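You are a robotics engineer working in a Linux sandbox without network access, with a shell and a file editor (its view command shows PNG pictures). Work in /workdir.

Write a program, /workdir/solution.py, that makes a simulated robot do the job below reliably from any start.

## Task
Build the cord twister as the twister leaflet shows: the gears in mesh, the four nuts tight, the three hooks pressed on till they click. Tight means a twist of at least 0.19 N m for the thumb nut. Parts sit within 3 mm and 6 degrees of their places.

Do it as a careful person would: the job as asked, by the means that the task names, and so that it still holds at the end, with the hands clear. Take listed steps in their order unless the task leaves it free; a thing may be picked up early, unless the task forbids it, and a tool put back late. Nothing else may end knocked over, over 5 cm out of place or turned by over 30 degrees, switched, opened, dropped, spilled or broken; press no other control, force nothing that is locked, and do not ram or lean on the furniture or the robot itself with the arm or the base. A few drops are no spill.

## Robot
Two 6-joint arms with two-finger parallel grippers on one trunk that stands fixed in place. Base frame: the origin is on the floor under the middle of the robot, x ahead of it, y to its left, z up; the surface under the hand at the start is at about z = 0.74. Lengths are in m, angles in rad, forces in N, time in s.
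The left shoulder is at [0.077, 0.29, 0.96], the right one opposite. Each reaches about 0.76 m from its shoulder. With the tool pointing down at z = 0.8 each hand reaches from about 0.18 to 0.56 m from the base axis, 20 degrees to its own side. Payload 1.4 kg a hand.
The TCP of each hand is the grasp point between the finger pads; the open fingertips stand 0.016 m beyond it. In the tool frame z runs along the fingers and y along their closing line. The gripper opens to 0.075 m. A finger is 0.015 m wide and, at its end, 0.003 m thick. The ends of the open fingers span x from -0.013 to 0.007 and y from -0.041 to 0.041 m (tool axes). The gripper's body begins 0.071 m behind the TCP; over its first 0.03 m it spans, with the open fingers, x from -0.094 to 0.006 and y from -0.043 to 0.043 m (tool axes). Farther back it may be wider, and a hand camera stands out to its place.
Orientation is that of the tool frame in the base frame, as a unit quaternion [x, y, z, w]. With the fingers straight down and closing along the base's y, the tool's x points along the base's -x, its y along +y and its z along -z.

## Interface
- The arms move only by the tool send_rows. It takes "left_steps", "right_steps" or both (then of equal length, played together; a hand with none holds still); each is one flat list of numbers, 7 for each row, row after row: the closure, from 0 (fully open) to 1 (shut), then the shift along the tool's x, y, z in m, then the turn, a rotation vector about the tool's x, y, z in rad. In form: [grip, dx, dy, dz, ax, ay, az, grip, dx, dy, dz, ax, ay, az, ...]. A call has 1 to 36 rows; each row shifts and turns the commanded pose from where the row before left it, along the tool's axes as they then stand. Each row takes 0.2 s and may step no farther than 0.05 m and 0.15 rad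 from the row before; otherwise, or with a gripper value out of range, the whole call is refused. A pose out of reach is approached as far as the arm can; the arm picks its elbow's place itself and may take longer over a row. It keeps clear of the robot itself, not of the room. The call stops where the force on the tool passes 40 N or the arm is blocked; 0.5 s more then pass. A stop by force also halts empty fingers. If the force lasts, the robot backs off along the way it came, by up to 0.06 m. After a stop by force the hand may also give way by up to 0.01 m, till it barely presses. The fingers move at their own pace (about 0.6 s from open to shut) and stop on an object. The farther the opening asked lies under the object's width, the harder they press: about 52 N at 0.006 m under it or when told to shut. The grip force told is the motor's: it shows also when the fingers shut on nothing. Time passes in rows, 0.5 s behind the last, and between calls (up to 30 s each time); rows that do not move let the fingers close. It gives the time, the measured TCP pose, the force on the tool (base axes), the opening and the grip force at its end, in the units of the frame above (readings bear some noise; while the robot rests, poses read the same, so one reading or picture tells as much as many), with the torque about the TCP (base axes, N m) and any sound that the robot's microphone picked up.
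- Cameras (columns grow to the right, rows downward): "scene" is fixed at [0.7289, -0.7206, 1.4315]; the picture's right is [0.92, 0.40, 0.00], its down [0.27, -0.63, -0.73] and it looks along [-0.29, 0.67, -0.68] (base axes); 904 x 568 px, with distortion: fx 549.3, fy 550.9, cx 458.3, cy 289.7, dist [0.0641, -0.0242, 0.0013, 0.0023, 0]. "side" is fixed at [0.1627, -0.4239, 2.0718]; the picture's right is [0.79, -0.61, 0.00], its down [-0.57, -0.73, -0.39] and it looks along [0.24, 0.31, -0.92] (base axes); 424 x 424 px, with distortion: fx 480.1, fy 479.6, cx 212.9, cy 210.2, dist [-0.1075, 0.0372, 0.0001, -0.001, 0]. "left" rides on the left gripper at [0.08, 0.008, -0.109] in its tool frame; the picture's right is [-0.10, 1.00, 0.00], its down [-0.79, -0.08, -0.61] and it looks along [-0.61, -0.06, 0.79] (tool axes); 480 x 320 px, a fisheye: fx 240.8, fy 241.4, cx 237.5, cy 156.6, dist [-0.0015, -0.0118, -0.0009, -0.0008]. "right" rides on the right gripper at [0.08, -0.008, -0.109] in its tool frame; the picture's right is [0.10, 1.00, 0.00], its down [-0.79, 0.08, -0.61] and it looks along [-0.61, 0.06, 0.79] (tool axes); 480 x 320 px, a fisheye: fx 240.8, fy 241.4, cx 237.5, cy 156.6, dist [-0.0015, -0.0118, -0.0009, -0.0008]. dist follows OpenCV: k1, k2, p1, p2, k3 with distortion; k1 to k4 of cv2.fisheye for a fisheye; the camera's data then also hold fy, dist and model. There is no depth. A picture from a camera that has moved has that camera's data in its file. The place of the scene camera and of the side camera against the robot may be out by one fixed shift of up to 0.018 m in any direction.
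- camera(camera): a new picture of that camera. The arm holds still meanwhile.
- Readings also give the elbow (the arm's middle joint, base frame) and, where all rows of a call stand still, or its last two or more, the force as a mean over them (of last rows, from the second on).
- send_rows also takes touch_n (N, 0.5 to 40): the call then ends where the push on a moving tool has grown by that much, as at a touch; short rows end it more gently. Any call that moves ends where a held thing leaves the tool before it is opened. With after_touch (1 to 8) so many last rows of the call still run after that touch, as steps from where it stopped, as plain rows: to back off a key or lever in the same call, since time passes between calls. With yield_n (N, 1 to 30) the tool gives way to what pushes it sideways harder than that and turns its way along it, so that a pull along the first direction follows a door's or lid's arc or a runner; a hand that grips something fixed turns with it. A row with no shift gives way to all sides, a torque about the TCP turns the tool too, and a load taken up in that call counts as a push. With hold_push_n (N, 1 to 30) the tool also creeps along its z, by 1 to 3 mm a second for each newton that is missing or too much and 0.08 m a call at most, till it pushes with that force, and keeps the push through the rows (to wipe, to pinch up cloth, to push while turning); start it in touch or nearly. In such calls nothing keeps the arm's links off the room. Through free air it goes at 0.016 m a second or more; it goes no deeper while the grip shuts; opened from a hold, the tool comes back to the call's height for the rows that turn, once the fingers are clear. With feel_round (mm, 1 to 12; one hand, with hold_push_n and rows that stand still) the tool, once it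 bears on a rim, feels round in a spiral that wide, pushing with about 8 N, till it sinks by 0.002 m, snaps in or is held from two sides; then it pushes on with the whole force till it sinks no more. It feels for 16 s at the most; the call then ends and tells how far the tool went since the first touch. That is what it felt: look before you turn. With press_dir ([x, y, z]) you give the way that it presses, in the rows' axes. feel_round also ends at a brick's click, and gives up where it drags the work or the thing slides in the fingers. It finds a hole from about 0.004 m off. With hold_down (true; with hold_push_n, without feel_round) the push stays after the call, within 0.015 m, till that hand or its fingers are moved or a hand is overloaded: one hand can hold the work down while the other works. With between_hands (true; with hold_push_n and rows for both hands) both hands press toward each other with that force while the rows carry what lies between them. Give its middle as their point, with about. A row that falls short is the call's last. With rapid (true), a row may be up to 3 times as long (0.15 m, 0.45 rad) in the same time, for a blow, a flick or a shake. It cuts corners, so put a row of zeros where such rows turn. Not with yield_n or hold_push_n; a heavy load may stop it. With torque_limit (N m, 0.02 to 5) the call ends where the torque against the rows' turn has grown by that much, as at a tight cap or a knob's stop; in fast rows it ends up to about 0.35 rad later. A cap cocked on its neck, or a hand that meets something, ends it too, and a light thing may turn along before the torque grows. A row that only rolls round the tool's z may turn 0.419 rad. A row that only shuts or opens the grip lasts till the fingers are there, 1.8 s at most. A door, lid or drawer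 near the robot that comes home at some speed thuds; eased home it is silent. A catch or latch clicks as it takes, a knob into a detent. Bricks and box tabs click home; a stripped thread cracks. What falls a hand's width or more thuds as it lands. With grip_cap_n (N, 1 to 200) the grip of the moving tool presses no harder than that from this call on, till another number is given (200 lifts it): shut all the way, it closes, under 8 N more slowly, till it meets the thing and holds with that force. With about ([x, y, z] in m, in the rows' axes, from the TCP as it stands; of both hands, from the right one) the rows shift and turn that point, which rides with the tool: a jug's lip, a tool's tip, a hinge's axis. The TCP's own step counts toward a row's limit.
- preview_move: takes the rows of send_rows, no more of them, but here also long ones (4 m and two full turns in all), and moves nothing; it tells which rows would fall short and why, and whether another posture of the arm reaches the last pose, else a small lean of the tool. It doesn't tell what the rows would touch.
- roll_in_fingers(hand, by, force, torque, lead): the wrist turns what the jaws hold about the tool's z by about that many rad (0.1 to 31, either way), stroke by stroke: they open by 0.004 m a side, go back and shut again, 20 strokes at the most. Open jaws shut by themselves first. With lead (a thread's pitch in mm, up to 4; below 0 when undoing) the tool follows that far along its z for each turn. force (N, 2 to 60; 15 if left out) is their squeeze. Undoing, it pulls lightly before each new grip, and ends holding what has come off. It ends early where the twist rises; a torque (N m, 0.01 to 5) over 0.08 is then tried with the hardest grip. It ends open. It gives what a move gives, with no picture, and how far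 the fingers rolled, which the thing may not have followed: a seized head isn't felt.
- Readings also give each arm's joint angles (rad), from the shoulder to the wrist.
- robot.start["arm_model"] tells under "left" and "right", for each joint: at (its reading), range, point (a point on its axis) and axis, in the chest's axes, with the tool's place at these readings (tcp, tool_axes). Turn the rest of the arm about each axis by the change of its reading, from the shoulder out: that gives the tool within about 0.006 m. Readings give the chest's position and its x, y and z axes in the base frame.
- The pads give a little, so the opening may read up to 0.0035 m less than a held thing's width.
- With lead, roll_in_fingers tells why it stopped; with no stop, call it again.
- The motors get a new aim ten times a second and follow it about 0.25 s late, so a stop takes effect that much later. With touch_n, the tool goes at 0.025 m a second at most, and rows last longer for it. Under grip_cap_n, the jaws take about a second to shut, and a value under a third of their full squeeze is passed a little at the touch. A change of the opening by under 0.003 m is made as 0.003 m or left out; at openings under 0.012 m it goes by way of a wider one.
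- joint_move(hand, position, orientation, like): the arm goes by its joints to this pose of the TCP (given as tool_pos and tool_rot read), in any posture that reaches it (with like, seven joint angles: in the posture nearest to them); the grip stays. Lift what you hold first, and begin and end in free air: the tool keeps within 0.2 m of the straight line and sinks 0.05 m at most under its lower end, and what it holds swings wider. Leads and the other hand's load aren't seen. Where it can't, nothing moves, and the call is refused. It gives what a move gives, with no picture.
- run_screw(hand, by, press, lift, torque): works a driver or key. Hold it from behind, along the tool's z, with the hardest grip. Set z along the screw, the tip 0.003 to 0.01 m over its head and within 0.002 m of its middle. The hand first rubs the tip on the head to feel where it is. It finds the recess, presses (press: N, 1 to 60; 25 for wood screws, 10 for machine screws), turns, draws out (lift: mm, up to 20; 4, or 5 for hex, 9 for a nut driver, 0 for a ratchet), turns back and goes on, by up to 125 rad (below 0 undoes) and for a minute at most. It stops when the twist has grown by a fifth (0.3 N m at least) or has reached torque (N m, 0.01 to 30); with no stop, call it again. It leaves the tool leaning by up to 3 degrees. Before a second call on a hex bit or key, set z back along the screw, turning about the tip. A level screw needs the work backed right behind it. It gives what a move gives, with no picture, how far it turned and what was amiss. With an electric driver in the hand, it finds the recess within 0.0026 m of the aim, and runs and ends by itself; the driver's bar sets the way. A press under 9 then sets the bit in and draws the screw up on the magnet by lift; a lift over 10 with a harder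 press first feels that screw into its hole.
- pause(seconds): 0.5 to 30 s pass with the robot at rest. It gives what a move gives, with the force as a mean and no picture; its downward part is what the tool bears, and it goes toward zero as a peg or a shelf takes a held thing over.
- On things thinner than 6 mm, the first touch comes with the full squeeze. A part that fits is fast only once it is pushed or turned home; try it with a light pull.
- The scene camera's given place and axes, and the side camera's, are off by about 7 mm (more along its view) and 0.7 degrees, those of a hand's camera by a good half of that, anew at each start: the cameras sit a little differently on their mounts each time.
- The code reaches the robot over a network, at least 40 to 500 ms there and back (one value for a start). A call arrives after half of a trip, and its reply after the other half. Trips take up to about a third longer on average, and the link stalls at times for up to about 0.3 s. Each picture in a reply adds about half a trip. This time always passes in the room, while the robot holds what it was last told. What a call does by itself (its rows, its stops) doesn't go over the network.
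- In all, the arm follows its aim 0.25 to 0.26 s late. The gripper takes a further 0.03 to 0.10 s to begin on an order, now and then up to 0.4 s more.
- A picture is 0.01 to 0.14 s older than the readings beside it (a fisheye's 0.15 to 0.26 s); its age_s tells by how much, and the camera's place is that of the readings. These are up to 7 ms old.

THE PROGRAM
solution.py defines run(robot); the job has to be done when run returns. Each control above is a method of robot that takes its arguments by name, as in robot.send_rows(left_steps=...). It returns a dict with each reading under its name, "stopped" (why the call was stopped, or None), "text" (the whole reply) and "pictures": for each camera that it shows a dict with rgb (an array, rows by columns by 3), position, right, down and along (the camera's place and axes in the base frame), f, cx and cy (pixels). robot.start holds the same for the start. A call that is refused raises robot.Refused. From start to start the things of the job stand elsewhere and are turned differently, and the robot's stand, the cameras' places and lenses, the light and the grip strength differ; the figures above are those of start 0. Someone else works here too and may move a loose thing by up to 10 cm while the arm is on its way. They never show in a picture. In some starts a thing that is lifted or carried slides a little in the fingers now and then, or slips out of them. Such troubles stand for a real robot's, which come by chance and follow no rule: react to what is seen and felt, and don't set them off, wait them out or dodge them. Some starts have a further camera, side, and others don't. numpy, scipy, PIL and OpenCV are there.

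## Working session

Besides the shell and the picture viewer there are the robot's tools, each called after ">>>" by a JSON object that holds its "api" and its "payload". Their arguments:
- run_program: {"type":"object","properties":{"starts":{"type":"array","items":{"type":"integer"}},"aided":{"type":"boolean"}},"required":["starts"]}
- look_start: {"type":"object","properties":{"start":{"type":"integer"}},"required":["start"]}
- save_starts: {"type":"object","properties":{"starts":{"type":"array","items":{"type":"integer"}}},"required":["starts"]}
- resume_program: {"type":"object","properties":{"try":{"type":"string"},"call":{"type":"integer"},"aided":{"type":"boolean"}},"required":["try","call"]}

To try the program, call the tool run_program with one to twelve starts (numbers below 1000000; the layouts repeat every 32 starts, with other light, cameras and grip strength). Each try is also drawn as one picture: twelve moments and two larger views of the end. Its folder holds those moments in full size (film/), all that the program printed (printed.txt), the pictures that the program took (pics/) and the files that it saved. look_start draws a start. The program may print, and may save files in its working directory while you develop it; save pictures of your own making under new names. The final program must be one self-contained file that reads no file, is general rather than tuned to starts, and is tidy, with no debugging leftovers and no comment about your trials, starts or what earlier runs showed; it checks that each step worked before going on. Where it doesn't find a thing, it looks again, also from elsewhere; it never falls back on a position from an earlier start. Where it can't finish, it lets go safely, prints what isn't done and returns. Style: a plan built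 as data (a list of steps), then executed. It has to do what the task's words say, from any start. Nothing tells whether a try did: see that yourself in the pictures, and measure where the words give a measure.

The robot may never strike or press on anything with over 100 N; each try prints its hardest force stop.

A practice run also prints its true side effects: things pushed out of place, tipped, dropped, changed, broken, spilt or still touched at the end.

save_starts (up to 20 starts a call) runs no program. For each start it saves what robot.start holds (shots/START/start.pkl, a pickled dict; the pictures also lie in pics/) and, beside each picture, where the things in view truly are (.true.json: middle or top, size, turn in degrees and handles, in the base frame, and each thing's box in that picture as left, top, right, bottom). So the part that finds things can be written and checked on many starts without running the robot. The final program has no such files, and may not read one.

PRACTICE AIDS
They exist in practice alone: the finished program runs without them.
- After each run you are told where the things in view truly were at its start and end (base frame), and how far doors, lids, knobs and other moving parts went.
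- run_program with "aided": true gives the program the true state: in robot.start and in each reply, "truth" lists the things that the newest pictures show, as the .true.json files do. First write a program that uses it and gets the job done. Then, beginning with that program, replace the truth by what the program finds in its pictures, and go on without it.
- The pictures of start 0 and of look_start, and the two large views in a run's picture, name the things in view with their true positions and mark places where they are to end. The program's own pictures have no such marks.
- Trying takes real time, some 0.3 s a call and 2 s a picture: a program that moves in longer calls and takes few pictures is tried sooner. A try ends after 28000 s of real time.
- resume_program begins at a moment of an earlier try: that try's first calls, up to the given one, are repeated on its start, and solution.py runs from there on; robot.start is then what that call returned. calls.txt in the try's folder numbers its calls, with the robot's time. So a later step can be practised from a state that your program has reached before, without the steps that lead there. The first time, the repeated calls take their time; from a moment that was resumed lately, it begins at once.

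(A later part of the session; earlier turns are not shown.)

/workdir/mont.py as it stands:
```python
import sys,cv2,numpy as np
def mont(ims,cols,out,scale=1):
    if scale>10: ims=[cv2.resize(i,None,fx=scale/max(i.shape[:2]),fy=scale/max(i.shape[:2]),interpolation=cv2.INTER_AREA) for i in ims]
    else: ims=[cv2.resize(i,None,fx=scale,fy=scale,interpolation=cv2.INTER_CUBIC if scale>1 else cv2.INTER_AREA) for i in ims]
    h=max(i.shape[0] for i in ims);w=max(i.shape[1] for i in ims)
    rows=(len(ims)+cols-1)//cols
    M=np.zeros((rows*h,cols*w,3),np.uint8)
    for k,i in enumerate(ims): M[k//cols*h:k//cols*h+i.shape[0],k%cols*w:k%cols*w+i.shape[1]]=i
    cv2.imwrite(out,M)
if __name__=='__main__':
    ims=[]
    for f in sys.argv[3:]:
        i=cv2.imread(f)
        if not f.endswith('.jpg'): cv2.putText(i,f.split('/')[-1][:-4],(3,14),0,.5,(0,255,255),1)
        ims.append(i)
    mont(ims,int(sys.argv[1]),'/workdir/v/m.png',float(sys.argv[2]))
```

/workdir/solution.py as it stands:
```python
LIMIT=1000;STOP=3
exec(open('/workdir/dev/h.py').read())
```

```bash
cd /workdir && cat src/o_build.py src/z_plan.py; cat dev/h.py dev/lg.sh
```

```text
# ---------------------------------------------------------------- assembly

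class Seat:
    """Where a part belongs, in mm: its origin in the base's axes, how far above that it meets its mate, and how much
    of that way is screwed."""

    def __init__(self, kind, x, y, z, depth, thread=0):
        self.kind, self.place, self.depth, self.thread = kind, np.array([x, y, z]) * MM, depth * MM, thread * MM


# The offsets (mm), along and across the camera's line of sight, at which a part is tried on its mate.
TAPS = [(0, 0), (0, 0), (1.5, 0), (-1.5, 0), (0, 1.2), (0, -1.2), (3, 0), (-3, 0), (1.5, 1.5), (-1.5, -1.5),
        (1.5, -1.5), (-1.5, 1.5)]
PITCH = 1 * MM
TIGHT = 0.28
# The grips (N) at which the fingers slip on a nut before its thread can come to harm.
RUNNING_GRIP, FINAL_GRIP = 30, 45
STROKE_GAP, STROKE_STEP = 14 * MM, 0.22
BRISK = dict(rapid=True, twist=0.3)


class Builder(Fetcher):
    """Fits the parts to their seats."""

    def fitted(self, kind):
        return [part for part in self.parts if part.kind is kind and part.seat]

    def sight_base(self, shot):
        """The base as this shot places it; once the cover is on and hides it, by way of the cover."""
        hand, mark = shot.hand, (self.fitted(LID) or [self.base])[0]
        held = [Body(hand.load.shape, shot.tool @ hand.load.frame)] if hand.load else []
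        guess = Body(mark.shape, mark.frame, spread(1.5 * MM, 0.3 * DEG))
        body, score, _ = track(guess, shot, self.others(mark) + held)
        if score < LEAST_FIT or np.linalg.norm(body.middle - mark.middle) > 4.5 * MM:
            body = guess
        return Body(BASE, body.frame @ inverse(mark.frame) @ self.base.frame, body.doubt)

    def seat_frame(self, seat, base):
        """The frame of a seated part; a small gear is turned so that its teeth fall between the drive gear's."""
        spin = 0.0
        if seat.kind is PINION:
            side, drive = heading(seat.place), heading((inverse(self.base.frame) @ self.fitted(DRIVE)[0].frame)[:3, 0])
            spin = side + np.pi + (side - drive) * DRIVE.teeth / PINION.teeth + np.pi / PINION.teeth
        return base @ pose(about("z", spin), seat.place)

    def gauge(self, part, seat, shot, high):
        """Whether the shot shows the part on the seat's axis, less than high above the seat. If so, notes its pose."""
        base = self.sight_base(shot)
        spin = about("z", heading((inverse(self.base.frame) @ part.frame)[:3, 0]))
        doubt = spread(np.array([0.4, 0.4, 2.5]) * MM, np.array([0.7, 0.7, 4]) * DEG) + base.doubt
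        guesses = [Body(part.shape, base.frame @ pose(spin, seat.place + rise * MM * UP), doubt) for rise in (0, 5, 10)]
        body, score, _ = max((track(guess, shot, self.others(part)) for guess in guesses), key=lambda found: found[1])
        local = inverse(base.frame) @ body.frame
        height = local[2, 3] - seat.place[2]
        if score < LEAST_FIT or not -2.5 * MM < height < high + 2.2 * MM:
            return False
        place = seat.place + np.clip(height, 0, seat.thread) * UP
        part.frame = self.base.frame @ pose(about("z", heading(local[:3, 0])), place)
        part.seat, part.unsure = seat, False
        return True

    def is_seated(self, part, seat, shots, high):
        """Gauges the part in the shots, and in further ones before it says no."""
        for count in range(3):
            if len(shots) == count:
                distance = 0.11 + 1.5 * max(part.shape.radius, 0.04)
                shots.append(self.look_at(part.middle, distance, unlike=shots, skip=[part]))
            if self.gauge(part, seat, shots[-1], high):
                return True
        return False

    def choose(self, seat):
        """The part that is easiest to bring to the seat, and its next move; no move if it has to be pushed first."""
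        kind = seat.kind
        goal = shifted(self.seat_frame(seat, self.base.frame), seat.thread * UP)
        goals = [(goal, 0)] + [(shifted(goal, 12 * MM * UP), 0.4)] * (kind is SLEEVE)
        loose = sorted((part for part in self.parts if part.kind is kind and not part.seat),
                       key=lambda part: np.linalg.norm(part.middle - goal[:3, 3]))
        options = []
        for regrasp, good_enough in ((False, 3), (True, 7)):
            for part in loose:
                move = plan_move(self.hands, part, goals, self.free_spots(part) if regrasp else [],
                                 lambda hand: self.obstacles(hand, [part]))
                options += [(move.cost, part, move)] if move else []
                if move and move.cost < good_enough:
                    break
            if any(cost < good_enough + 2 for cost, _, _ in options):
                break
        if all(cost > 12 for cost, _, _ in options) and any(self.push(part) for part in loose):
            return None, None
        if not options:
            raise Trouble(f"no hand can bring a {kind.name} to its place")
        return min(options, key=lambda option: option[0])[1:]

    def fit(self, seat):
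        """Brings a part to the seat, by way of pushes and free spots if need be."""
        middle = apply(self.seat_frame(seat, self.base.frame), seat.kind.shape.middle)
        for part in self.parts:
            upright = part.frame[2, 2] > 0.9 or seat.kind.flips
            if part.kind is seat.kind and upright and np.linalg.norm(part.middle - middle) < 12 * MM:
                if part.seat or seat.kind is not STRAND_HOOK and self.is_seated(part, seat, [], seat.thread):
                    return
        for _ in range(12):
            part, move = self.choose(seat)
            if move:
                hand = move.hand
                hand.tried.append(move.pick)
                self.pick(part, move)
                hand.tried[-1] = move.put
                if move.final:
                    return self.insert(move, seat)
                self.set_down(hand, carried(move.put, move.put @ hand.load.frame, move.goal), move.put_way)
                hand.tried.pop()
                self.look_anew(part)
        raise Trouble(f"the {seat.kind.name} does not come to lie so that it can be fitted")

    def line_up(self, hand, seat, tool, height):
        """Holds the part at the height above the seat, on its axis. Gives the tool pose that would seat it."""
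        kind = seat.kind
        for _ in range(4):
            shot = hand.look()
            self.inspect(hand, shot)
            if kind is PINION:
                self.gauge(self.fitted(DRIVE)[0], self.fitted(DRIVE)[0].seat, shot, 0)
            goal = self.seat_frame(seat, self.sight_base(shot).frame)
            tool = carried(tool, tool @ hand.load.frame, goal, kind.teeth * kind.meshes)
            self.check_room(hand, shifted(tool, min(seat.depth, 12 * MM) * UP))
            miss = difference(shifted(tool, height * UP), hand.frame)
            hand.settle(shifted(tool, height * UP), 1.5 * MM, 2)
            if np.linalg.norm(miss[:3]) < 5 * MM and np.linalg.norm(miss[3:]) < 2 * DEG:
                break
        return tool

    def check_room(self, hand, tool):
        if hand.margin(tool) < 0 or clearance(hand.balls(hand.width), tool[None], self.obstacles(hand))[0] < -2 * MM:
            raise Trouble(f"the {hand.part.kind.name} sits askew in the fingers")

    def insert(self, move, seat):
        hand, part, kind = move.hand, move.hand.part, seat.kind
        if move.goal[2, 2] < 0:
            hand.load.frame = flipped(hand.load.frame, kind)
        goal = self.seat_frame(seat, self.base.frame)
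        tool = carried(move.put, move.put @ hand.load.frame, goal, kind.teeth * kind.meshes)
        self.check_room(hand, shifted(tool, min(seat.depth, 12 * MM) * UP))
        self.travel(hand, shifted(tool, (seat.depth + 12 * MM) * UP), rest=3)
        rest = max(move.goal[2, 3] - goal[2, 3], 0) if move.goal[2, 2] > 0 else 12 * MM
        for along, across in TAPS:
            tool = self.line_up(hand, seat, tool, seat.depth + 11 * MM)
            hand.exit = hand.aim
            sight = about("z", heading(goal[:3, 3] - apply(tool, hand.mount[:3, 3])))
            if self.enter(hand, shifted(tool, seat.depth * UP + sight @ [along, across, 0] * MM)):
                if self.click_on(hand, tool) if kind is STRAND_HOOK else self.slide_on(hand, seat, tool, rest):
                    break
            hand.withdraw()
        else:
            raise Trouble(f"the {kind.name} does not go into its place")
        self.let_go(hand, move.put_way)
        if not self.is_seated(part, seat, [hand.look()], seat.thread) and not hand.clicked:
            raise Trouble(f"the {kind.name} is not in its place")
        part.seat, part.unsure = seat, False
        hand.tried.pop()

    def enter(self, hand, rim):
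        """Lowers the part onto its mate, which it meets at the tool pose rim. Tells whether it sinks in."""
        floor = rim[2, 3] - 4.5 * MM
        if hand.lower(floor, line=shifted(rim, 1.5 * MM * UP)):
            hand.press((5, 8, 11), floor)
            return not hand.lower(floor)
        return True

    def slide_on(self, hand, seat, tool, rest):
        """Lowers the part along its mate till it is at the height rest over the seat. Tells whether it got there."""
        floor = tool[2, 3] + rest
        for reach in (0, 1, 1.7, 2.5):
            if reach:
                self.jiggle(hand, reach * MM, 5 * DEG * reach * (seat.kind is PINION))
            if not hand.lower(floor + 10 * MM, 7 * MM):
                hand.lower(floor - 3 * MM)
            if np.linalg.norm(difference(hand.frame @ hand.load.frame, tool @ hand.load.frame)[:2]) > 5 * MM:
                break
            if hand.frame[2, 3] < floor + 3.5 * MM:
                hand.ease()
                return True
        return False

    def jiggle(self, hand, reach, twist):
        """Moves the held part round in a small circle and turns it to and fro, without easing off."""
        aim, centre = hand.aim, (hand.frame @ hand.load.frame)[:3, 3]
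        hand.go([shifted(swung(aim, centre, twist * np.sin(angle) * UP), reach * np.r_[np.cos(angle), np.sin(angle), 0])
                 for angle in np.linspace(0, 2 * np.pi, 13)] + [aim], rest=2)

    def click_on(self, hand, tool):
        """Presses the hook on with a growing force. Tells whether it clicked."""
        hand.lower(tool[2, 3] + 2 * MM)
        hand.press(range(6, 31, 2), tool[2, 3] - 12 * MM)
        return hand.clicked

    def plan_strokes(self, nut):
        """The hand, its grasp of the nut and the headings between which it can turn that the farthest."""
        yaws = np.radians(np.arange(180, -181, -5))
        frames = pose(about("z", yaws), nut.frame[:3, 3])
        low = shifted(frames, (self.seat_frame(nut.seat, self.base.frame)[2, 3] - nut.frame[2, 3]) * UP)
        options = []
        for hand in self.hands:
            for grasp, flaw in zip(THUMB_NUT.grasps, THUMB_NUT.flaws):
                if grasp[2, 2] < -0.3 and grasp[2, 0] < 0.3:
                    free = np.minimum(hand.margin(low @ grasp), hand.margin(shifted(frames @ grasp, 20 * MM * UP))) > 0.05
                    options.append((stroke_cost(yaws[longest_run(free)], grasp, flaw), hand, grasp, flaw, free))
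        best = (np.inf,)
        for cost, hand, grasp, flaw, free in sorted(options, key=lambda option: option[0]):
            if cost >= best[0]:
                break
            balls, bodies = hand.balls(THUMB_NUT.widths[0] + STROKE_GAP), self.obstacles(hand, [nut])
            free[free] = clearance(balls, low[free] @ grasp, bodies) > 2 * MM
            span = yaws[longest_run(free)]
            span = span[max(0, (len(span) - 25) // 2):][:25]
            best = min(best, (stroke_cost(span, grasp, flaw), hand, grasp, span), key=lambda option: option[0])
        if np.isinf(best[0]):
            raise Trouble("no hand can turn the nut")
        return best[1], best[2], best[3][0], best[3][-1]

    def tighten(self, seat):
        """Runs the nut down stroke by stroke, and then turns it slowly till it is tight."""
        self.fit(seat)
        nut = next(part for part in self.parts if part.seat is seat)
        hand, grasp, first, last = self.plan_strokes(nut)
        width, seated = THUMB_NUT.widths[0], self.seat_frame(seat, self.base.frame)[:3, 3]
        wide = width + STROKE_GAP

        def tools(start, end):
            yaws = np.linspace(start, end, 2 + int(abs(end - start) / STROKE_STEP))[1:]
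            return list(pose(about("z", yaws), nut.frame[:3, 3]) @ grasp)

        def twist():
            return hand.torque[2] + np.cross(hand.frame[:3, 3] - seated, hand.force)[2]

        def take_anew(yaw, squeeze):
            frames = [hand.aim] + tools(yaw, first) + tools(first, first) * 2
            hand.go(frames, gaps=[wide] * (len(frames) - 1) + [0], grip_cap_n=squeeze, **BRISK)
            if abs(hand.width + 1.5 * MM - width) > 3 * MM:
                nut.seat, nut.unsure = None, True
                raise Trouble(f"the fingers closed to {hand.width / MM:.0f} mm on the nut")

        def swing(start, end, **options):
            """Turns the nut. Gives the heading that it got to, and whether it was stopped."""
            stopped = hand.play(tools(start, end), rest=2, **options)
            yaw = start + wrap(heading((hand.frame @ inverse(grasp))[:3, 0]) - start)
            nut.frame[2, 3] = max(nut.frame[2, 3] - PITCH * (start - yaw) / (2 * np.pi), seated[2])
            hand.exit = shifted(hand.aim, 30 * MM * UP)
            return yaw, stopped

        def comes_tight():
            twists = []
            for yaw in np.arange(first - 5 * DEG, max(last, first - 36 * DEG), -5 * DEG):
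                swing(yaw, yaw)
                twists.append(twist())
                if len(twists) > 2 and min(twists[-2:]) > TIGHT:
                    return yaw, True
            return yaw, False

        hand.gap, yaw = wide, first
        self.travel(hand, shifted(tools(first, first)[0], 25 * MM * UP))
        hand.exit = hand.aim
        hand.go(tools(first, first), stride=8 * MM)
        for _ in range(int(9 * 2 * np.pi / (first - last)) + 4):
            take_anew(yaw, RUNNING_GRIP)
            yaw, stopped = swing(first, last, torque_limit=0.2, **BRISK)
            if stopped or twist() > 0.6 * TIGHT:
                take_anew(yaw, FINAL_GRIP)
                yaw, tight = comes_tight()
                if tight:
                    break
        else:
            raise Trouble("the nut does not come tight")
        hand.set_gap(wide, rest=1, grip_cap_n=200)
        hand.withdraw()
        if not self.is_seated(nut, seat, [hand.look()], 0):
            raise Trouble("the nut binds before it is down")


def longest_run(flags):
    """The slice of the longest run of true flags."""
    edges = np.flatnonzero(np.diff(np.r_[0, flags, 0])).reshape(-1, 2)
    return slice(*max(edges, key=lambda run: run[1] - run[0], default=(0, 0)))


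def stroke_cost(yaws, grasp, flaw):
    if len(yaws) < 5:
        return np.inf
    return 2.1 / min(yaws[0] - yaws[-1], 2.1) + 2 * (1 + grasp[2, 2]) + 2 * flaw


# ---------------------------------------------------------------- the plan

def make_plan():
    """The steps in the leaflet's order, each as its name, the Builder's method and that method's arguments."""
    plan = [("find the base", Builder.find_station), ("find the parts", Builder.take_stock),
            ("fetch the parts from behind the base", Builder.gather),
            ("set the drive gear in", Builder.fit, Seat(DRIVE, 0, 0, -21.8, 34))]
    plan += [(f"mesh small gear {n}", Builder.fit, Seat(PINION, x, y, 0.5, 11.7)) for n, (x, y) in enumerate(BUSHES[1:], 1)]
    plan += [(f"slide spacer {n} on", Builder.fit, Seat(SLEEVE, x, y, 0, STUD_TOP)) for n, (x, y) in enumerate(STUDS, 1)]
    plan += [("put the cover on", Builder.fit, Seat(LID, 0, 0, 35.5, 18.8))]
    for n, (x, y) in enumerate(STUDS, 1):
        seat = Seat(THUMB_NUT, x, y, 39.7, 14.6, thread=6.2)
        plan += [(f"set nut {n} on", Builder.fit, seat), (f"tighten nut {n}", Builder.tighten, seat)]
    plan += [(f"press hook {n} on", Builder.fit, Seat(STRAND_HOOK, x, y, 43.5, 9.5)) for n, (x, y) in enumerate(BUSHES[1:], 1)]
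    return plan


def carry_out(builder, name, action, *arguments):
    """Does one step; after any trouble it frees the hands, looks anew and tries again. Tells whether it is done."""
    for attempt in range(6):
        try:
            if attempt and builder.base:
                builder.regain()
            action(builder, *arguments)
            return True
        except (Trouble, builder.robot.Refused) as trouble:
            print(f"{name}: {trouble}")
    return False


def clear_hands(builder):
    builder.free_hands()
    for hand in builder.hands:
        builder.park(hand)


def run(robot):
    builder, plan = Builder(robot), make_plan()
    while plan and carry_out(builder, *plan[0]):
        plan.pop(0)
    carry_out(builder, "clear the hands", clear_hands)
    print("Not done: " + ", ".join(step[0] for step in plan) if plan else "The cord twister is built.")
# full-plan harness with logs and checkpoints. set RESUME={start:(try,step)} / STOP before exec
exec(open('/workdir/dev/rt.py').read())
START=int(os.getcwd().split('start')[-1])
def _things(r):
    t=r.last_truth;return t['things'] if isinstance(t,dict) else (t or [])
def nearest_truth(r,kind,c):
    T=[t for t in _things(r) if KINDS_BY.get(t['name']) is kind]
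    if not T: return 'no truth'
    t=min(T,key=lambda t:np.linalg.norm(np.array(t['centre'])-c));return f"TRUE {mm(np.array(t['centre'])-c,0)} tilt {t['tilt']} yaw {t['yaw']}"
def wrapfn(owner,name,after=None,before=None,quiet=False):
    f=getattr(owner,name)
    def g(*a,**k):
        if before: before(*a,**k)
        v=VERBOSE[0];t0=time.process_time()
        if quiet: VERBOSE[0]=0
        try: r=f(*a,**k)
        finally: VERBOSE[0]=v
        if after: after(r,time.process_time()-t0,*a,**k)
        return r
    g.__name__=f.__name__;g.__qualname__=f.__qualname__;g.__module__=f.__module__;setattr(owner,name,g)
def ov(shot,body,others,tag):
    n=len(TRACKS);TRACKS.append(0);os.makedirs('ov',exist_ok=True)
    half=min(200,int(max(body.shape.radius*1.3,.03)*240/np.linalg.norm(body.middle-shot.eye)));z=max(2,int(round(150/half)))
    im=draw(shot,[body],z,others,centre=body.middle,half=half,gamma=.75);cv2.putText(im,f'{n} {tag}',(3,14),0,.5,(0,255,255));cv2.imwrite(f'ov/{n:03d}.jpg',im);return n
def tiltof(T): return round(float(np.degrees(np.arctan2(-T[2,0],-T[2,2]))))
def _id(r,t,kind,place,level,shots,others):
    n=[ov(s,_track(Body(kind.shape,r[0].frame,spread(.003,.01)),s,others)[0],others,f'id {r[1]:.2f}') for s in shots]
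    os.makedirs('id',exist_ok=True);dump((kind,place,level,shots,others,_things(ROBOT[0])),f'id/{n[0]:03d}.pkl')
    say(f'  IDENT ov{n} {kind.name} at {mm(r[0].middle,0)} asked {mm(place,0)} sc {r[1]:.2f} tilt {dg(np.arccos(r[0].frame[2,2]),0)} head {dg(heading(r[0].frame[:3,2]),0)} {t:.1f}s',nearest_truth(ROBOT[0],kind,r[0].middle))
wrapfn(M,'identify',_id,quiet=True);wrapfn(M,'follow',quiet=True)
def _pm(m,t,hands,part,goals,spots,obs):
    if spots or goals[0][0] is not part.frame or not is_easy(m): say(f'  PLAN {part.kind.name} at {mm(part.middle,0)} spots {len(spots)} {t:.1f}s ->',m and f'{m.hand.side} cost {m.cost:.1f} w {m.width*1e3:.0f} tilt {tiltof(m.pick)}>{tiltof(m.put)} final {m.final} to {mm(m.goal[:3,3],0)}')
wrapfn(M,'plan_move',_pm)
_ins={}
def _insb(c,hand,shot):
    _ins['f']=hand.load.frame;os.makedirs('ins',exist_ok=True);dump((hand.load,hand.part.kind,shot,c.others(),_things(ROBOT[0])),f'ins/{len(TRACKS):03d}.pkl')
def _insa(r,t,c,hand,shot):
    v=shot.from_tool();o=[Body(b.shape,inverse(shot.tool)@b.frame) for b in c.others()];sc,sh=v.match(hand.load,o)
    say(f'  INSPECT ov{ov(v,hand.load,o,"held")} sc {sc:.2f} sh {sh:.2f} moved {pdiff(hand.load.frame,_ins["f"])} at {mm(hand.load.frame[:3,3])} tilt {dg(np.arccos((shot.tool@hand.load.frame)[2,2]))}',nearest_truth(ROBOT[0],hand.part.kind,apply(shot.tool,hand.load.middle)))
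wrapfn(M.Handler,'inspect',_insa,_insb,quiet=True)
def _ga(r,t,c,part,seat,shot,high):
    B=_sb[0];_l=max(LASTT[-3:],key=lambda e:e[1]);_lt=((inverse(B)@_l[0].frame)[:3,3]-seat.place,_l[1]);b=Body(part.shape,B@inverse(c.base.frame)@part.frame)
    say(f'  GAUGE ov{ov(shot,b,c.others(part),"gauge")} {part.kind.name} {r} h {mm(_lt[0][2])} sc {_lt[1]:.2f}/ {shot.match(b,c.others(part))[0]:.2f}',nearest_truth(ROBOT[0],part.kind,part.middle))
wrapfn(M.Builder,'gauge',_ga,quiet=True)
_sb=[None]
def _sba(r,t,c,shot): _sb[0]=r.frame;say('  SIGHT',pdiff(r.frame,c.base.frame),mm(np.sqrt(np.diag(r.doubt))[:3]))
wrapfn(M.Builder,'sight_base',_sba,quiet=True)
wrapfn(M.Builder,'plan_strokes',lambda r,t,c,n:say(f'  STROKES {r[0].side} tilt {tiltof(r[1])} at {mm(r[1][:3,3])} {dg(r[2])}..{dg(r[3])} {t:.1f}s'))
wrapfn(M.Builder,'line_up',lambda r,t,c,h,s,tool,height:say('  LINED',pdiff(h.frame,r)))
wrapfn(M.Builder,'slide_on',lambda r,t,c,h,s,tool,rest:say('  SLID',r,pdiff(h.frame,tool),'rest',mm(rest)))
wrapfn(M.Builder,'click_on',lambda r,t,c,h,tool:(say('  CLICK',r,pdiff(h.frame,tool)),NOTE.append('snap' if r else 'JAM')))
wrapfn(M.Builder,'enter',lambda r,t,c,h,rim:(say('  ENTER',r,pdiff(h.frame@h.load.frame,rim@h.load.frame),'F',h.force),NOTE.append(h.part.kind.name[-3:] if r else 'x')))
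def _pp(f,t,c,p): say(f'  PUSH {p.kind.name} at {mm(apply(inverse(c.base.frame),p.middle),0)} {t:.0f}s',f and f'{f[0].side} gap {f[1]} tilt {dg(np.arccos(-f[2][2,2]),0)} q {dg(f[0].joints(f[2]),0)} by {mm(f[3],0)}');NOTE.append('push' if f else 'nopush')
wrapfn(M,'plan_push',_pp)
_easef=M.Hand.ease
def _ease(h):
    if h.load is not None: say('  EASE F',h.force,'axis',dg((h.frame@h.load.frame)[:2,2]),'z',mm((h.frame@h.load.frame)[:3,3]))
    _easef(h)
_ease.__name__='ease';M.Hand.ease=_ease
wrapfn(M.Builder,'jiggle',before=lambda c,h,r,t:(say('  JIGGLE',mm(r)),NOTE.append('jig')))
_lowf=M.Hand.lower
def _low(h,bottom,step=.0025,line=None):
    if line is None: return _lowf(h,bottom,step)
    tr=[];go=h.go
    def g(*a,**k): go(*a,**k);tr.append(difference(h.frame@h.load.frame,line@h.load.frame))
    h.go=g
    try: r=_lowf(h,bottom,step,line)
    finally: del h.go
    fr=[d for d in tr if d[2]>-.001] or tr[:1]
    say(f'  TAP {h.part.kind.name} {"blocked" if r else "IN"} free {mm(fr[-1][:3])} {dg(fr[-1][3:])} end {mm(tr[-1][:3])} tilt {tiltof(h.frame)}');return r
_low.__name__='lower';M.Hand.lower=_low
ROBOT=[None];NOTE=[]
def _print(*a): say('!!!',*a);print(f'#{ROBOT[0].n}',*a)
M.print=_print
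def run(robot):
    t0=time.time();res=globals().get('RESUME',{}).get(START);VERBOSE[0]=2
    if res:
        d=f'/workdir/runs/{res[0]}_start{START}';n=int([l for l in open(d+'/log.txt') if l.startswith(f'== checkpoint {res[1]} ')][-1].split()[4])
        robot=Spy(robot,n);builder,k=undump(f'{d}/cp_{res[1]}.pkl',robot),res[1]
        plan=builder.plan
    else:
        robot=Spy(robot);builder=Builder(robot);plan=builder.plan=M.make_plan();k=0
    ROBOT[0]=robot
    try:
        if 'experiment' in globals(): return experiment(robot,builder,plan)
        while plan and k<globals().get('STOP',99):
            dump(builder,f'cp_{k}.pkl');say(f'== checkpoint {k} call {robot.n} {plan[0][0]} real {time.time()-t0:.0f} cpu {time.process_time():.0f} MB {__import__("resource").getrusage(0).ru_maxrss//1024}')
            if not M.carry_out(builder,*plan[0]): break
            plan.pop(0);k+=1
        dump(builder,f'cp_{k}e.pkl');say(f'== checkpoint {k}e call {robot.n}')
        M.carry_out(builder,'clear',M.clear_hands)
    except Exception:
        say(traceback.format_exc());print(traceback.format_exc().split('\n')[-2:])
    print('left',len(plan),plan and plan[0][0],' '.join(NOTE),f'calls {robot.n} real {time.time()-t0:.0f} cpu {time.process_time():.0f} MB {__import__("resource").getrusage(0).ru_maxrss//1024}')
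#!/bin/bash
# lg.sh run_start from_cp to_cp [width]
awk -v a="== checkpoint $2 " -v b="== checkpoint $3 " 'index($0,a)==1{p=1} index($0,b)==1{p=0} p' /workdir/runs/$1/log.txt | grep -v "^#" | sed 's/  */ /g; s/\[ /[/g; s/ \]/]/g' | cut -c1-${4:-170}
```

```bash
cd /workdir && for s in 1 3 19; do echo "=== $s"; dev/lg.sh 033_start$s 2 3e 190; done
```

```text
=== 1
== checkpoint 2 call 174 fetch the parts from behind the base real 458 cpu 87 MB 538
 PLAN thumb nut at [719. 29. 755.] spots 0 0.0s -> None
 PLAN thumb nut at [719. 29. 755.] spots 0 0.0s -> None
 PUSH thumb nut at [120. -37. -23.] 2s left gap 0 tilt 51.0 q [-19. 78. 43. 14. -22. 91.] by [3. -10. 0.]
 track40 NUT sc 0.78 sh 1.00 moved [0.3 0.4 0.5]mm [-0.1 0. -0.]deg sd [0.3 1.6 1.] at [719.4 29.8 748.4]
 IDENT ov[41, 42] thumb nut at [719. 26. 756.] asked [721. 20. 756.] sc 0.85 tilt 3.0 head -23.0 2.8s TRUE [-9. 0. -1.] tilt 0 yaw 115.0
 PLAN hook at [651. 394. 749.] spots 0 0.0s -> None
 PLAN hook at [651. 394. 749.] spots 0 0.0s -> None
 PUSH hook at [52. 328. -29.] 1s left gap 0.075 tilt 63.0 q [0. 71. 61. -4. 39. 24.] by [-65. 37. 0.]
 track43 HOOK sc 0.73 sh 1.00 moved [-3.6 2.6 0.7]mm [-0.2 -4.2 2.6]deg sd [0.9 0.2 0.6] at [645.2 416.7 749.4]
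 IDENT ov[44, 45] hook at [588. 422. 742.] asked [586. 432. 748.] sc 0.26 tilt 109.0 head 90.0 2.4s TRUE [10. -7. 7.] tilt 90 yaw 33.0
 IDENT ov[46, 47, 48] hook at [605. 421. 748.] asked [588. 422. 748.] sc 0.61 tilt 89.0 head -58.0 3.0s TRUE [-7. -6. 1.] tilt 90 yaw 33.0
 PLAN thumb nut at [719. 26. 755.] spots 0 0.0s -> None
 PLAN thumb nut at [719. 26. 755.] spots 0 0.0s -> None
 PUSH thumb nut at [120. -40. -23.] 2s None
=== 3
== checkpoint 2 call 148 fetch the parts from behind the base real 391 cpu 73 MB 470
 PLAN thumb nut at [692. 77. 755.] spots 0 0.1s -> None
 PLAN thumb nut at [692. 77. 755.] spots 0 0.1s -> None
 PUSH thumb nut at [103. -42. -23.] 3s left gap 0.075 tilt 48.0 q [-18. 72. 47. 14. -11. -6.] by [-0. -30. 0.]
 track35 NUT sc 0.00 sh 0.00 moved [0. 0. 0.]mm [0. 0. 0.]deg sd [3. 3. 3.5] at [691.7 76.6 747.9]
 IDENT ov[36, 37] thumb nut at [692. 51. 754.] asked [692. 47. 756.] sc 0.82 tilt 3.0 head -12.0 2.7s TRUE [-0. -3. 1.] tilt 0 yaw -173.0
 PLAN thumb nut at [692. 51. 755.] spots 0 0.1s -> None
 PLAN thumb nut at [692. 51. 755.] spots 0 0.1s -> None
 PUSH thumb nut at [104. -68. -23.] 4s left gap 0.075 tilt 51.0 q [-20. 77. 38. 15. -3. -37.] by [-5. -19. 0.]
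 track38 NUT sc 0.69 sh 0.18 moved [-0. -1. -0.1]mm [-0. 0. 0.]deg sd [2.7 1. 1.4] at [692.6 49.7 747.8]
 IDENT ov[39, 40] thumb nut at [691. 49. 755.] asked [687. 31. 756.] sc 0.85 tilt 4.0 head 10.0 2.1s TRUE [1. -2. 0.] tilt 0 yaw -173.0
 PLAN thumb nut at [691. 49. 755.] spots 0 0.1s -> None
 PLAN thumb nut at [691. 49. 755.] spots 0 0.1s -> None
 PUSH thumb nut at [102. -70. -23.] 4s left gap 0.075 tilt 48.0 q [-20. 76. 40. 18. -11. -6.] by [-0. -10. 0.]
 track41 NUT sc 0.00 sh 0.00 moved [0. 0. 0.]mm [0. 0. 0.]deg sd [3. 3. 3.5] at [691.1 48.7 747.9]
 IDENT ov[42, 43] thumb nut at [691. 47. 754.] asked [691. 39. 756.] sc 0.85 tilt 3.0 head -32.0 2.3s TRUE [-0. -2. 1.] tilt 0 yaw -174.0
 PLAN thumb nut at [691. 47. 755.] spots 0 0.1s -> None
 PLAN thumb nut at [691. 47. 755.] spots 0 0.1s -> None
 PUSH thumb nut at [103. -72. -23.] 3s left gap 0 tilt 48.0 q [-12. 81. 36. 18. -17. -60.] by [-3. -10. 0.]
 track44 NUT sc 0.59 sh 0.30 moved [0.1 0.7 -0.1]mm [-0. 0. 0.]deg sd [2.4 0.6 1.5] at [691.6 47.4 747.8]
 IDENT ov[45, 46] thumb nut at [689. 46. 757.] asked [689. 37. 756.] sc 0.85 tilt 5.0 head -21.0 2.4s TRUE [3. -2. -2.] tilt 0 yaw -179.0
 PLAN thumb nut at [689. 46. 755.] spots 0 0.1s -> None
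 PLAN thumb nut at [689. 46. 755.] spots 0 0.1s -> None
 PUSH thumb nut at [100. -72. -23.] 4s left gap 0 tilt 48.0 q [-14. 78. 38. 18. -16. -37.] by [-0. -10. 0.]
 track47 NUT sc 0.73 sh 0.11 moved [1. 1.7 1.3]mm [-0. 0. -0.]deg sd [2.7 1.6 1.3] at [690. 48.1 749.2]
 IDENT ov[48, 49] thumb nut at [690. 43. 756.] asked [689. 36. 756.] sc 0.87 tilt 5.0 head -22.0 2.2s TRUE [3. -3. -1.] tilt 0 yaw 178.0
 PLAN thumb nut at [690. 43. 755.] spots 0 0.1s -> None
 PLAN thumb nut at [690. 43. 755.] spots 0 0.1s -> None
 PUSH thumb nut at [102. -76. -23.] 4s left gap 0.075 tilt 48.0 q [-16. 77. 39. 17. -6. -82.] by [-0. -10. 0.]
 track50 NUT sc 0.75 sh 0.87 moved [0.3 0.4 2.5]mm [-0. -0. 0.]deg sd [1.2 0.3 1.4] at [690.7 43. 750.5]
 IDENT ov[51, 52] thumb nut at [690. 42. 758.] asked [690. 33. 756.] sc 0.88 tilt 6.0 head -27.0 2.4s TRUE [3. -3. -3.] tilt 0 yaw 178.0
 PLAN thumb nut at [690. 42. 755.] spots 0 0.1s -> None
 PLAN thumb nut at [690. 42. 755.] spots 0 0.1s -> None
 PUSH thumb nut at [101. -77. -23.] 3s left gap 0.075 tilt 54.0 q [-16. 77. 39. 15. -25. -20.] by [-0. -10. 0.]
 track53 NUT sc 0.00 sh 0.00 moved [0. 0. 0.]mm [0. 0. 0.]deg sd [3. 3. 3.5] at [690.1 41.9 747.9]
 IDENT ov[54, 55] thumb nut at [695. 33. 758.] asked [690. 32. 756.] sc 0.75 tilt 43.0 head -75.0 2.1s TRUE [0. -2. 0.] tilt 44 yaw -179.0
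 PLAN thumb nut at [695. 33. 758.] spots 0 0.0s -> None
 PLAN thumb nut at [695. 33. 758.] spots 0 0.0s -> None
 PUSH thumb nut at [106. -86. -20.] 2s None
=== 19
== checkpoint 2 call 143 fetch the parts from behind the base real 366 cpu 68 MB 402
 PLAN hook at [687. 149. 756.] spots 0 0.0s -> None
 PLAN hook at [687. 149. 756.] spots 0 0.0s -> None
 PUSH hook at [100. 36. -21.] 2s left gap 0.075 tilt 48.0 q [-19. 71. 46. 16. 21. 18.] by [0. 45. 0.]
 track32 HOOK sc 0.47 sh 0.39 moved [-0.1 -1.3 -0.7]mm [0.1 0. -0.6]deg sd [2.3 0.9 1.5] at [705.8 140.2 755.8]
 IDENT ov[33, 34] hook at [687. 188. 757.] asked [687. 194. 756.] sc 0.42 tilt 112.0 head -180.0 2.5s TRUE [105. 26. -8.] tilt 90 yaw -150.0
 IDENT ov[35, 36, 37] hook at [686. 177. 745.] asked [687. 188. 756.] sc 0.34 tilt 112.0 head 179.0 4.1s TRUE [106. 37. 4.] tilt 90 yaw -150.0
 PLAN hook at [686. 177. 745.] spots 0 0.1s -> None
 PLAN hook at [686. 177. 745.] spots 0 0.1s -> None
 PUSH hook at [99. 63. -33.] 2s None
```

```bash
cd /workdir && for s in 24 27 28 30; do echo "=== $s"; dev/lg.sh 033_start$s 2 3e 190; done; cat dev/rt.py
```

```text
=== 24
== checkpoint 2 call 153 fetch the parts from behind the base real 389 cpu 73 MB 464
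 PLAN hook at [621. -277. 748.] spots 0 0.0s -> None
 PLAN hook at [621. -277. 748.] spots 0 0.1s -> None
 PUSH hook at [31. -336. -29.] 12s None
 PLAN hook at [722. 96. 749.] spots 0 0.0s -> None
 PLAN hook at [722. 96. 749.] spots 0 0.0s -> None
 PUSH hook at [129. 38. -29.] 1s left gap 0 tilt 45.0 q [-25. 79. 40. 17. 7. 66.] by [5. 9. 0.]
 track35 HOOK sc 0.61 sh 1.00 moved [1.6 4.3 1.3]mm [-2.1 -1.2 1.5]deg sd [0.8 0.7 1.] at [739.5 112.8 749.9]
 IDENT ov[36, 37] hook at [722. 96. 753.] asked [727. 105. 748.] sc 0.62 tilt 85.0 head -148.0 2.4s TRUE [-4. 8. -3.] tilt 88 yaw -53.0
 PLAN hook at [722. 96. 749.] spots 0 0.0s -> None
 PLAN hook at [722. 96. 749.] spots 0 0.0s -> None
 PUSH hook at [129. 38. -29.] 2s left gap 0 tilt 45.0 q [-25. 79. 39. 17. 7. 66.] by [5. 9. 0.]
 track38 HOOK sc 0.61 sh 1.00 moved [1.3 5.6 0.8]mm [-4. -2. 5.]deg sd [0.8 0.6 1.] at [740.5 112.3 749.4]
 IDENT ov[39, 40] hook at [720. 96. 750.] asked [727. 105. 748.] sc 0.61 tilt 89.0 head -176.0 2.8s TRUE [-7. 10. -0.] tilt 87 yaw -89.0
 PLAN hook at [720. 96. 749.] spots 0 0.0s -> None
 PLAN hook at [720. 96. 749.] spots 0 0.0s -> None
 PUSH hook at [126. 38. -29.] 2s None
=== 27
== checkpoint 2 call 149 fetch the parts from behind the base real 395 cpu 77 MB 527
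 PLAN spacer at [743. -41. 747.] spots 0 0.0s -> None
 PLAN spacer at [743. -41. 747.] spots 0 0.0s -> None
 PUSH spacer at [147. -60. -30.] 1s None
 PLAN hook at [721. 64. 757.] spots 0 0.0s -> None
 PLAN hook at [721. 64. 757.] spots 0 0.0s -> None
 PUSH hook at [127. 46. -21.] 2s left gap 0.075 tilt 63.0 q [-15. 80. 40. -3. -27. -45.] by [19. 72. 0.]
 track38 HOOK sc 0.63 sh 1.00 moved [-0.8 1.7 1.9]mm [-2. 0. 0.5]deg sd [1.9 0.3 1.1] at [737.8 66.7 749.2]
 IDENT ov[39, 40] hook at [739. 138. 753.] asked [741. 137. 748.] sc 0.21 tilt 83.0 head -0.0 2.7s TRUE [-37. 63. 3.] tilt 90 yaw -175.0
 IDENT ov[41, 42, 43] hook at [740. 134. 750.] asked [739. 138. 748.] sc 0.18 tilt 61.0 head 1.0 3.6s TRUE [-26. -69. 3.] tilt 75 yaw 120.0
 IDENT ov[44, 45] hook at [720. 67. 753.] asked [721. 70. 748.] sc 0.51 tilt 80.0 head 176.0 2.7s TRUE [-6. -2. -0.] tilt 75 yaw 120.0
 PLAN hook at [708. 208. 757.] spots 0 0.0s -> None
 PLAN hook at [708. 208. 757.] spots 0 0.0s -> None
 PUSH hook at [114. 190. -21.] 2s left gap 0 tilt 51.0 q [-4. 78. 36. 19. -32. 28.] by [-37. 65. 0.]
 track46 HOOK sc 0.48 sh 1.00 moved [1.1 0.4 0.5]mm [0.1 -0.5 -2.6]deg sd [0.8 0.6 0.6] at [706.1 228.5 757.2]
 IDENT ov[47, 48] hook at [682. 257. 754.] asked [670. 273. 756.] sc 0.24 tilt 83.0 head 124.0 2.3s TRUE [-0. -19. 15.] tilt 0 yaw 28.0
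 IDENT ov[49, 50, 51] hook at [687. 243. 765.] asked [682. 257. 756.] sc 0.45 tilt 2.0 head -38.0 3.5s TRUE [-5. -5. 4.] tilt 0 yaw 28.0
 PLAN hook at [730. -54. 748.] spots 0 0.0s -> None
 PLAN hook at [730. -54. 748.] spots 0 0.0s -> None
 PUSH hook at [134. -72. -30.] 1s None
 PLAN hook at [720. 67. 752.] spots 0 0.0s -> None
 PLAN hook at [720. 67. 752.] spots 0 0.0s -> None
 PUSH hook at [125. 49. -26.] 2s None
=== 28
== checkpoint 2 call 142 fetch the parts from behind the base real 351 cpu 72 MB 465
 PLAN hook at [690. 385. 757.] spots 0 0.0s -> None
 PLAN hook at [690. 385. 757.] spots 0 0.0s -> None
 PUSH hook at [102. 269. -21.] 0s left gap 0 tilt 39.0 q [9. 76. 40. 23. -2. -55.] by [-104. 60. 0.]
 track35 HOOK sc 0.59 sh 1.00 moved [-0.3 0.7 2.3]mm [0.3 -0.4 -0.]deg sd [0.7 1. 1.] at [677.3 401.4 758.9]
 IDENT ov[36, 37] hook at [593. 441. 746.] asked [586. 445. 748.] sc 0.18 tilt 95.0 head 160.0 2.9s TRUE [55. -22. 11.] tilt 90 yaw -100.0
 IDENT ov[38, 39, 40] hook at [597. 445. 748.] asked [593. 441. 748.] sc 0.20 tilt 88.0 head 174.0 4.0s TRUE [51. -26. 9.] tilt 90 yaw -100.0
 IDENT ov[41, 42] hook at [645. 423. 758.] asked [651. 423. 756.] sc 0.61 tilt 91.0 head 170.0 2.9s TRUE [3. -4. -1.] tilt 90 yaw -100.0
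 PLAN hook at [696. 436. 749.] spots 0 0.0s -> None
 PLAN hook at [696. 436. 749.] spots 0 0.0s -> None
 PUSH hook at [109. 321. -29.] 1s left gap 0 tilt 45.0 q [16. 74. 48. 12. -12. -45.] by [-85. 85. 0.]
 track43 HOOK sc 0.59 sh 0.97 moved [2.5 0.6 6.7]mm [-1.1 0.3 1.1]deg sd [1.1 1. 1.] at [678.9 440.7 755.2]
 IDENT ov[44, 45] hook at [609. 520. 748.] asked [611. 521. 748.] sc 0.00 tilt 90.0 head 157.0 2.0s TRUE [58. -58. 1.] tilt 90 yaw -9.0
 IDENT ov[46, 47] hook at [663. 463. 749.] asked [661. 455. 748.] sc 0.55 tilt 90.0 head 81.0 2.2s TRUE [4. -1. -0.] tilt 90 yaw -9.0
 PLAN hook at [663. 463. 748.] spots 0 0.0s -> None
 PLAN hook at [663. 463. 748.] spots 0 0.0s -> None
 PUSH hook at [77. 348. -30.] 0s left gap 0 tilt 39.0 q [13. 71. 51. 20. 15. -65.] by [-101. 27. 0.]
 track48 HOOK sc 0.50 sh 0.93 moved [-2.1 3.1 1.2]mm [-0. 1.5 0.3]deg sd [0.5 1.7 1.4] at [658.2 446.2 749.4]
 IDENT ov[49, 50] hook at [581. 482. 748.] asked [562. 490. 748.] sc 0.13 tilt 88.0 head -60.0 2.2s TRUE [24. -21. 0.] tilt 90 yaw -139.0
 IDENT ov[51, 52] hook at [604. 462. 746.] asked [611. 453. 748.] sc 0.53 tilt 91.0 head 130.0 2.3s TRUE [1. -1. 2.] tilt 90 yaw -139.0
=== 30
== checkpoint 2 call 143 fetch the parts from behind the base real 368 cpu 67 MB 455
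 PLAN spacer at [752. 20. 766.] spots 0 0.1s -> None
 PLAN spacer at [752. 20. 766.] spots 0 0.1s -> None
 PUSH spacer at [117. -49. -12.] 1s None
# dev runtime: exec'd by the dev solution.py
import glob,sys,pickle,os,time,types,traceback
sys.path[:0]=['/workdir']
_src=''.join(open(f).read() for f in sorted(glob.glob('/workdir/src/*.py')))
open('program.py','w').write(_src)
M=types.ModuleType('prog');sys.modules['prog']=M
exec(compile(_src,os.path.abspath('program.py'),'exec'),M.__dict__)
globals().update({k:v for k,v in M.__dict__.items() if not k.startswith('__')})
np.set_printoptions(precision=4,suppress=True,linewidth=200)
_log=open('log.txt','a')
def say(*a): print(*a,file=_log,flush=True)
def mm(v,n=1): return (np.asarray(v)*1e3).round(n)
def dg(v,n=1): return np.degrees(v).round(n)
def pdiff(a,b): d=difference(a,b);return f'{mm(d[:3])}mm {dg(d[3:])}deg'
T0=time.time()
class Spy:
    def __init__(s,robot,calls=0):
        s.r=robot;s.start=robot.start;s.Refused=robot.Refused;s.n=calls;s.truth={};s.last_truth=robot.start.get('truth');s.verbose=True
    def __getstate__(s): return {'n':s.n}
    def __getattr__(s,name):
        if name.startswith('__') or name=='r': raise AttributeError(name)
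        def call(**kw):
            if time.time()-T0>globals().get('LIMIT',2400): raise TimeoutError('LIMIT')
            r=getattr(s.r,name)(**kw);s.n+=1
            if r.get('truth') is not None: s.last_truth=r['truth']
            if name=='camera': say(f'#{s.n} camera',kw['camera'])
            else:
                h='left' if 'left_steps' in kw or kw.get('hand')=='left' else 'right'
                o={k:(np.round(v,3).tolist() if not isinstance(v,(str,bool)) else v) for k,v in kw.items() if not k.endswith('_steps')}
                extra=[l for l in r['text'].split('\n') if not l.startswith(('left_','right_','time','chest','truth')) and l.strip() and 'joints allow' not in l]
                say(f"#{s.n} t={r['time']:.1f} {name[:9]} {h[0]} {len(kw.get(h+'_steps',[]))//7} {o or ''} p={mm(r[h+'_tool_pos'])} F={r[h+'_contact_force']} T={r[h+'_ft_torque']} w={r[h+'_grip_width']*1e3:.1f} g={r[h+'_gripper_force']}",' | '.join(extra)[:400])
            return r
        return call
def _shot_get(s):
    d=dict(s.__dict__);[d.pop(k,None) for k in('image','slant','grain')];return d
def _shot_set(s,d):
    s.__dict__.update(d);s.prepare()
M.Shot.__getstate__=_shot_get;M.Shot.__setstate__=_shot_set
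class _P(pickle.Pickler):
    def persistent_id(s,o):
        if isinstance(o,Spy): return 'robot'
        if isinstance(o,(M.Shape,getattr(M,'Kind',M.Shape))):
            for k,v in M.__dict__.items():
                if v is o: return k
def dump(o,f): _P(open(f,'wb')).dump(o)
def undump(f,robot=None):
    class U(pickle.Unpickler):
        def persistent_load(s,k): return robot if k=='robot' else M.__dict__[k]
    return U(open(f,'rb')).load()
def checkpoint(cell,name):
    dump(cell,f'cp_{name}.pkl');say(f'== checkpoint {name} call {cell.robot.n}')
def draw(shot,bodies,z=3,others=(),centre=None,half=60,gamma=1):
    im=cv2.resize(shot.rgb[:,:,::-1],None,fx=z,fy=z,interpolation=cv2.INTER_CUBIC)
    if gamma!=1: im=(255*(im/255.)**gamma).astype(np.uint8)
    for k,b in enumerate(bodies):
        for u in shot.outline(b,others)[1]: cv2.circle(im,tuple(int(round(x)) for x in (u+.5)*z-.5),1,[(255,0,255),(0,255,255),(255,255,0)][k%3],-1)
    if centre is not None:
        u=shot.pixels(centre) if len(centre)==3 else np.array(centre,float)
        im=cv2.getRectSubPix(im,(int(2*half*z),int(2*half*z)),tuple(np.clip(np.round(u*z),0,np.array(im.shape[1::-1])-1)))
    return im
from mont import mont
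KINDS_BY={'drive gear':DRIVE,'small gear':PINION,'spacer':SLEEVE,'thumb nut':THUMB_NUT,'strand hook':STRAND_HOOK,'gear cover':LID}
_track=M.track;TRACKS=[];LASTT=[]
def _tr(body,shot,others=(),*a,**k):
    b,sc,sh=_track(body,shot,others,*a,**k);LASTT.append((b,sc));del LASTT[:-5]
    if VERBOSE[0]:
        name=[k for k,v in M.__dict__.items() if v is body.shape];name=name[0] if name else '?'
        n=len(TRACKS);TRACKS.append(0)
        say(f'    track{n} {name} sc {sc:.2f} sh {sh:.2f} moved {pdiff(b.frame,body.frame)} sd {mm(np.sqrt(np.diag(b.doubt))[:3])} at {mm(b.frame[:3,3])}')
        if VERBOSE[0]>1:
            os.makedirs('ov',exist_ok=True);half=min(200,int(max(body.shape.radius*1.3,.03)*240/np.linalg.norm(b.middle-shot.eye)))
            z=max(2,int(round(150/half)));im=draw(shot,[b],z,others,centre=b.middle,half=half,gamma=.75)
            cv2.imwrite(f'ov/{n:03d}.jpg',im)
    return b,sc,sh
VERBOSE=[0];M.track=_tr
def seed_truth(cell,T):
    for t in T:
        k=KINDS_BY[t['name']];R=about('z',np.radians(t['yaw']+(90 if k is LID else 0)))@about('y',np.radians(t['tilt']))
        cell.parts.append(Part(k,pose(R,np.array(t['centre'])-R@k.shape.middle),spread([.003,.003,.001],np.radians([.3,.3,3]))))
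def seat_frame(cell,x,y,z): return cell.base.frame@pose(place=np.array([x,y,z])*MM)
def klog(hand):
    q=hand.arm.joints(hand.reading);dq=hand.arm.joints(hand.command)-q
    _,J=jacobian(lambda s:difference(hand.arm.forward(q+s),hand.arm.forward(q)),np.zeros(6))
    tau=J.T@np.r_[hand.force,hand.reply[hand.side+'_ft_torque']]
    print(*dq,*tau,file=open('k.txt','a'))
```

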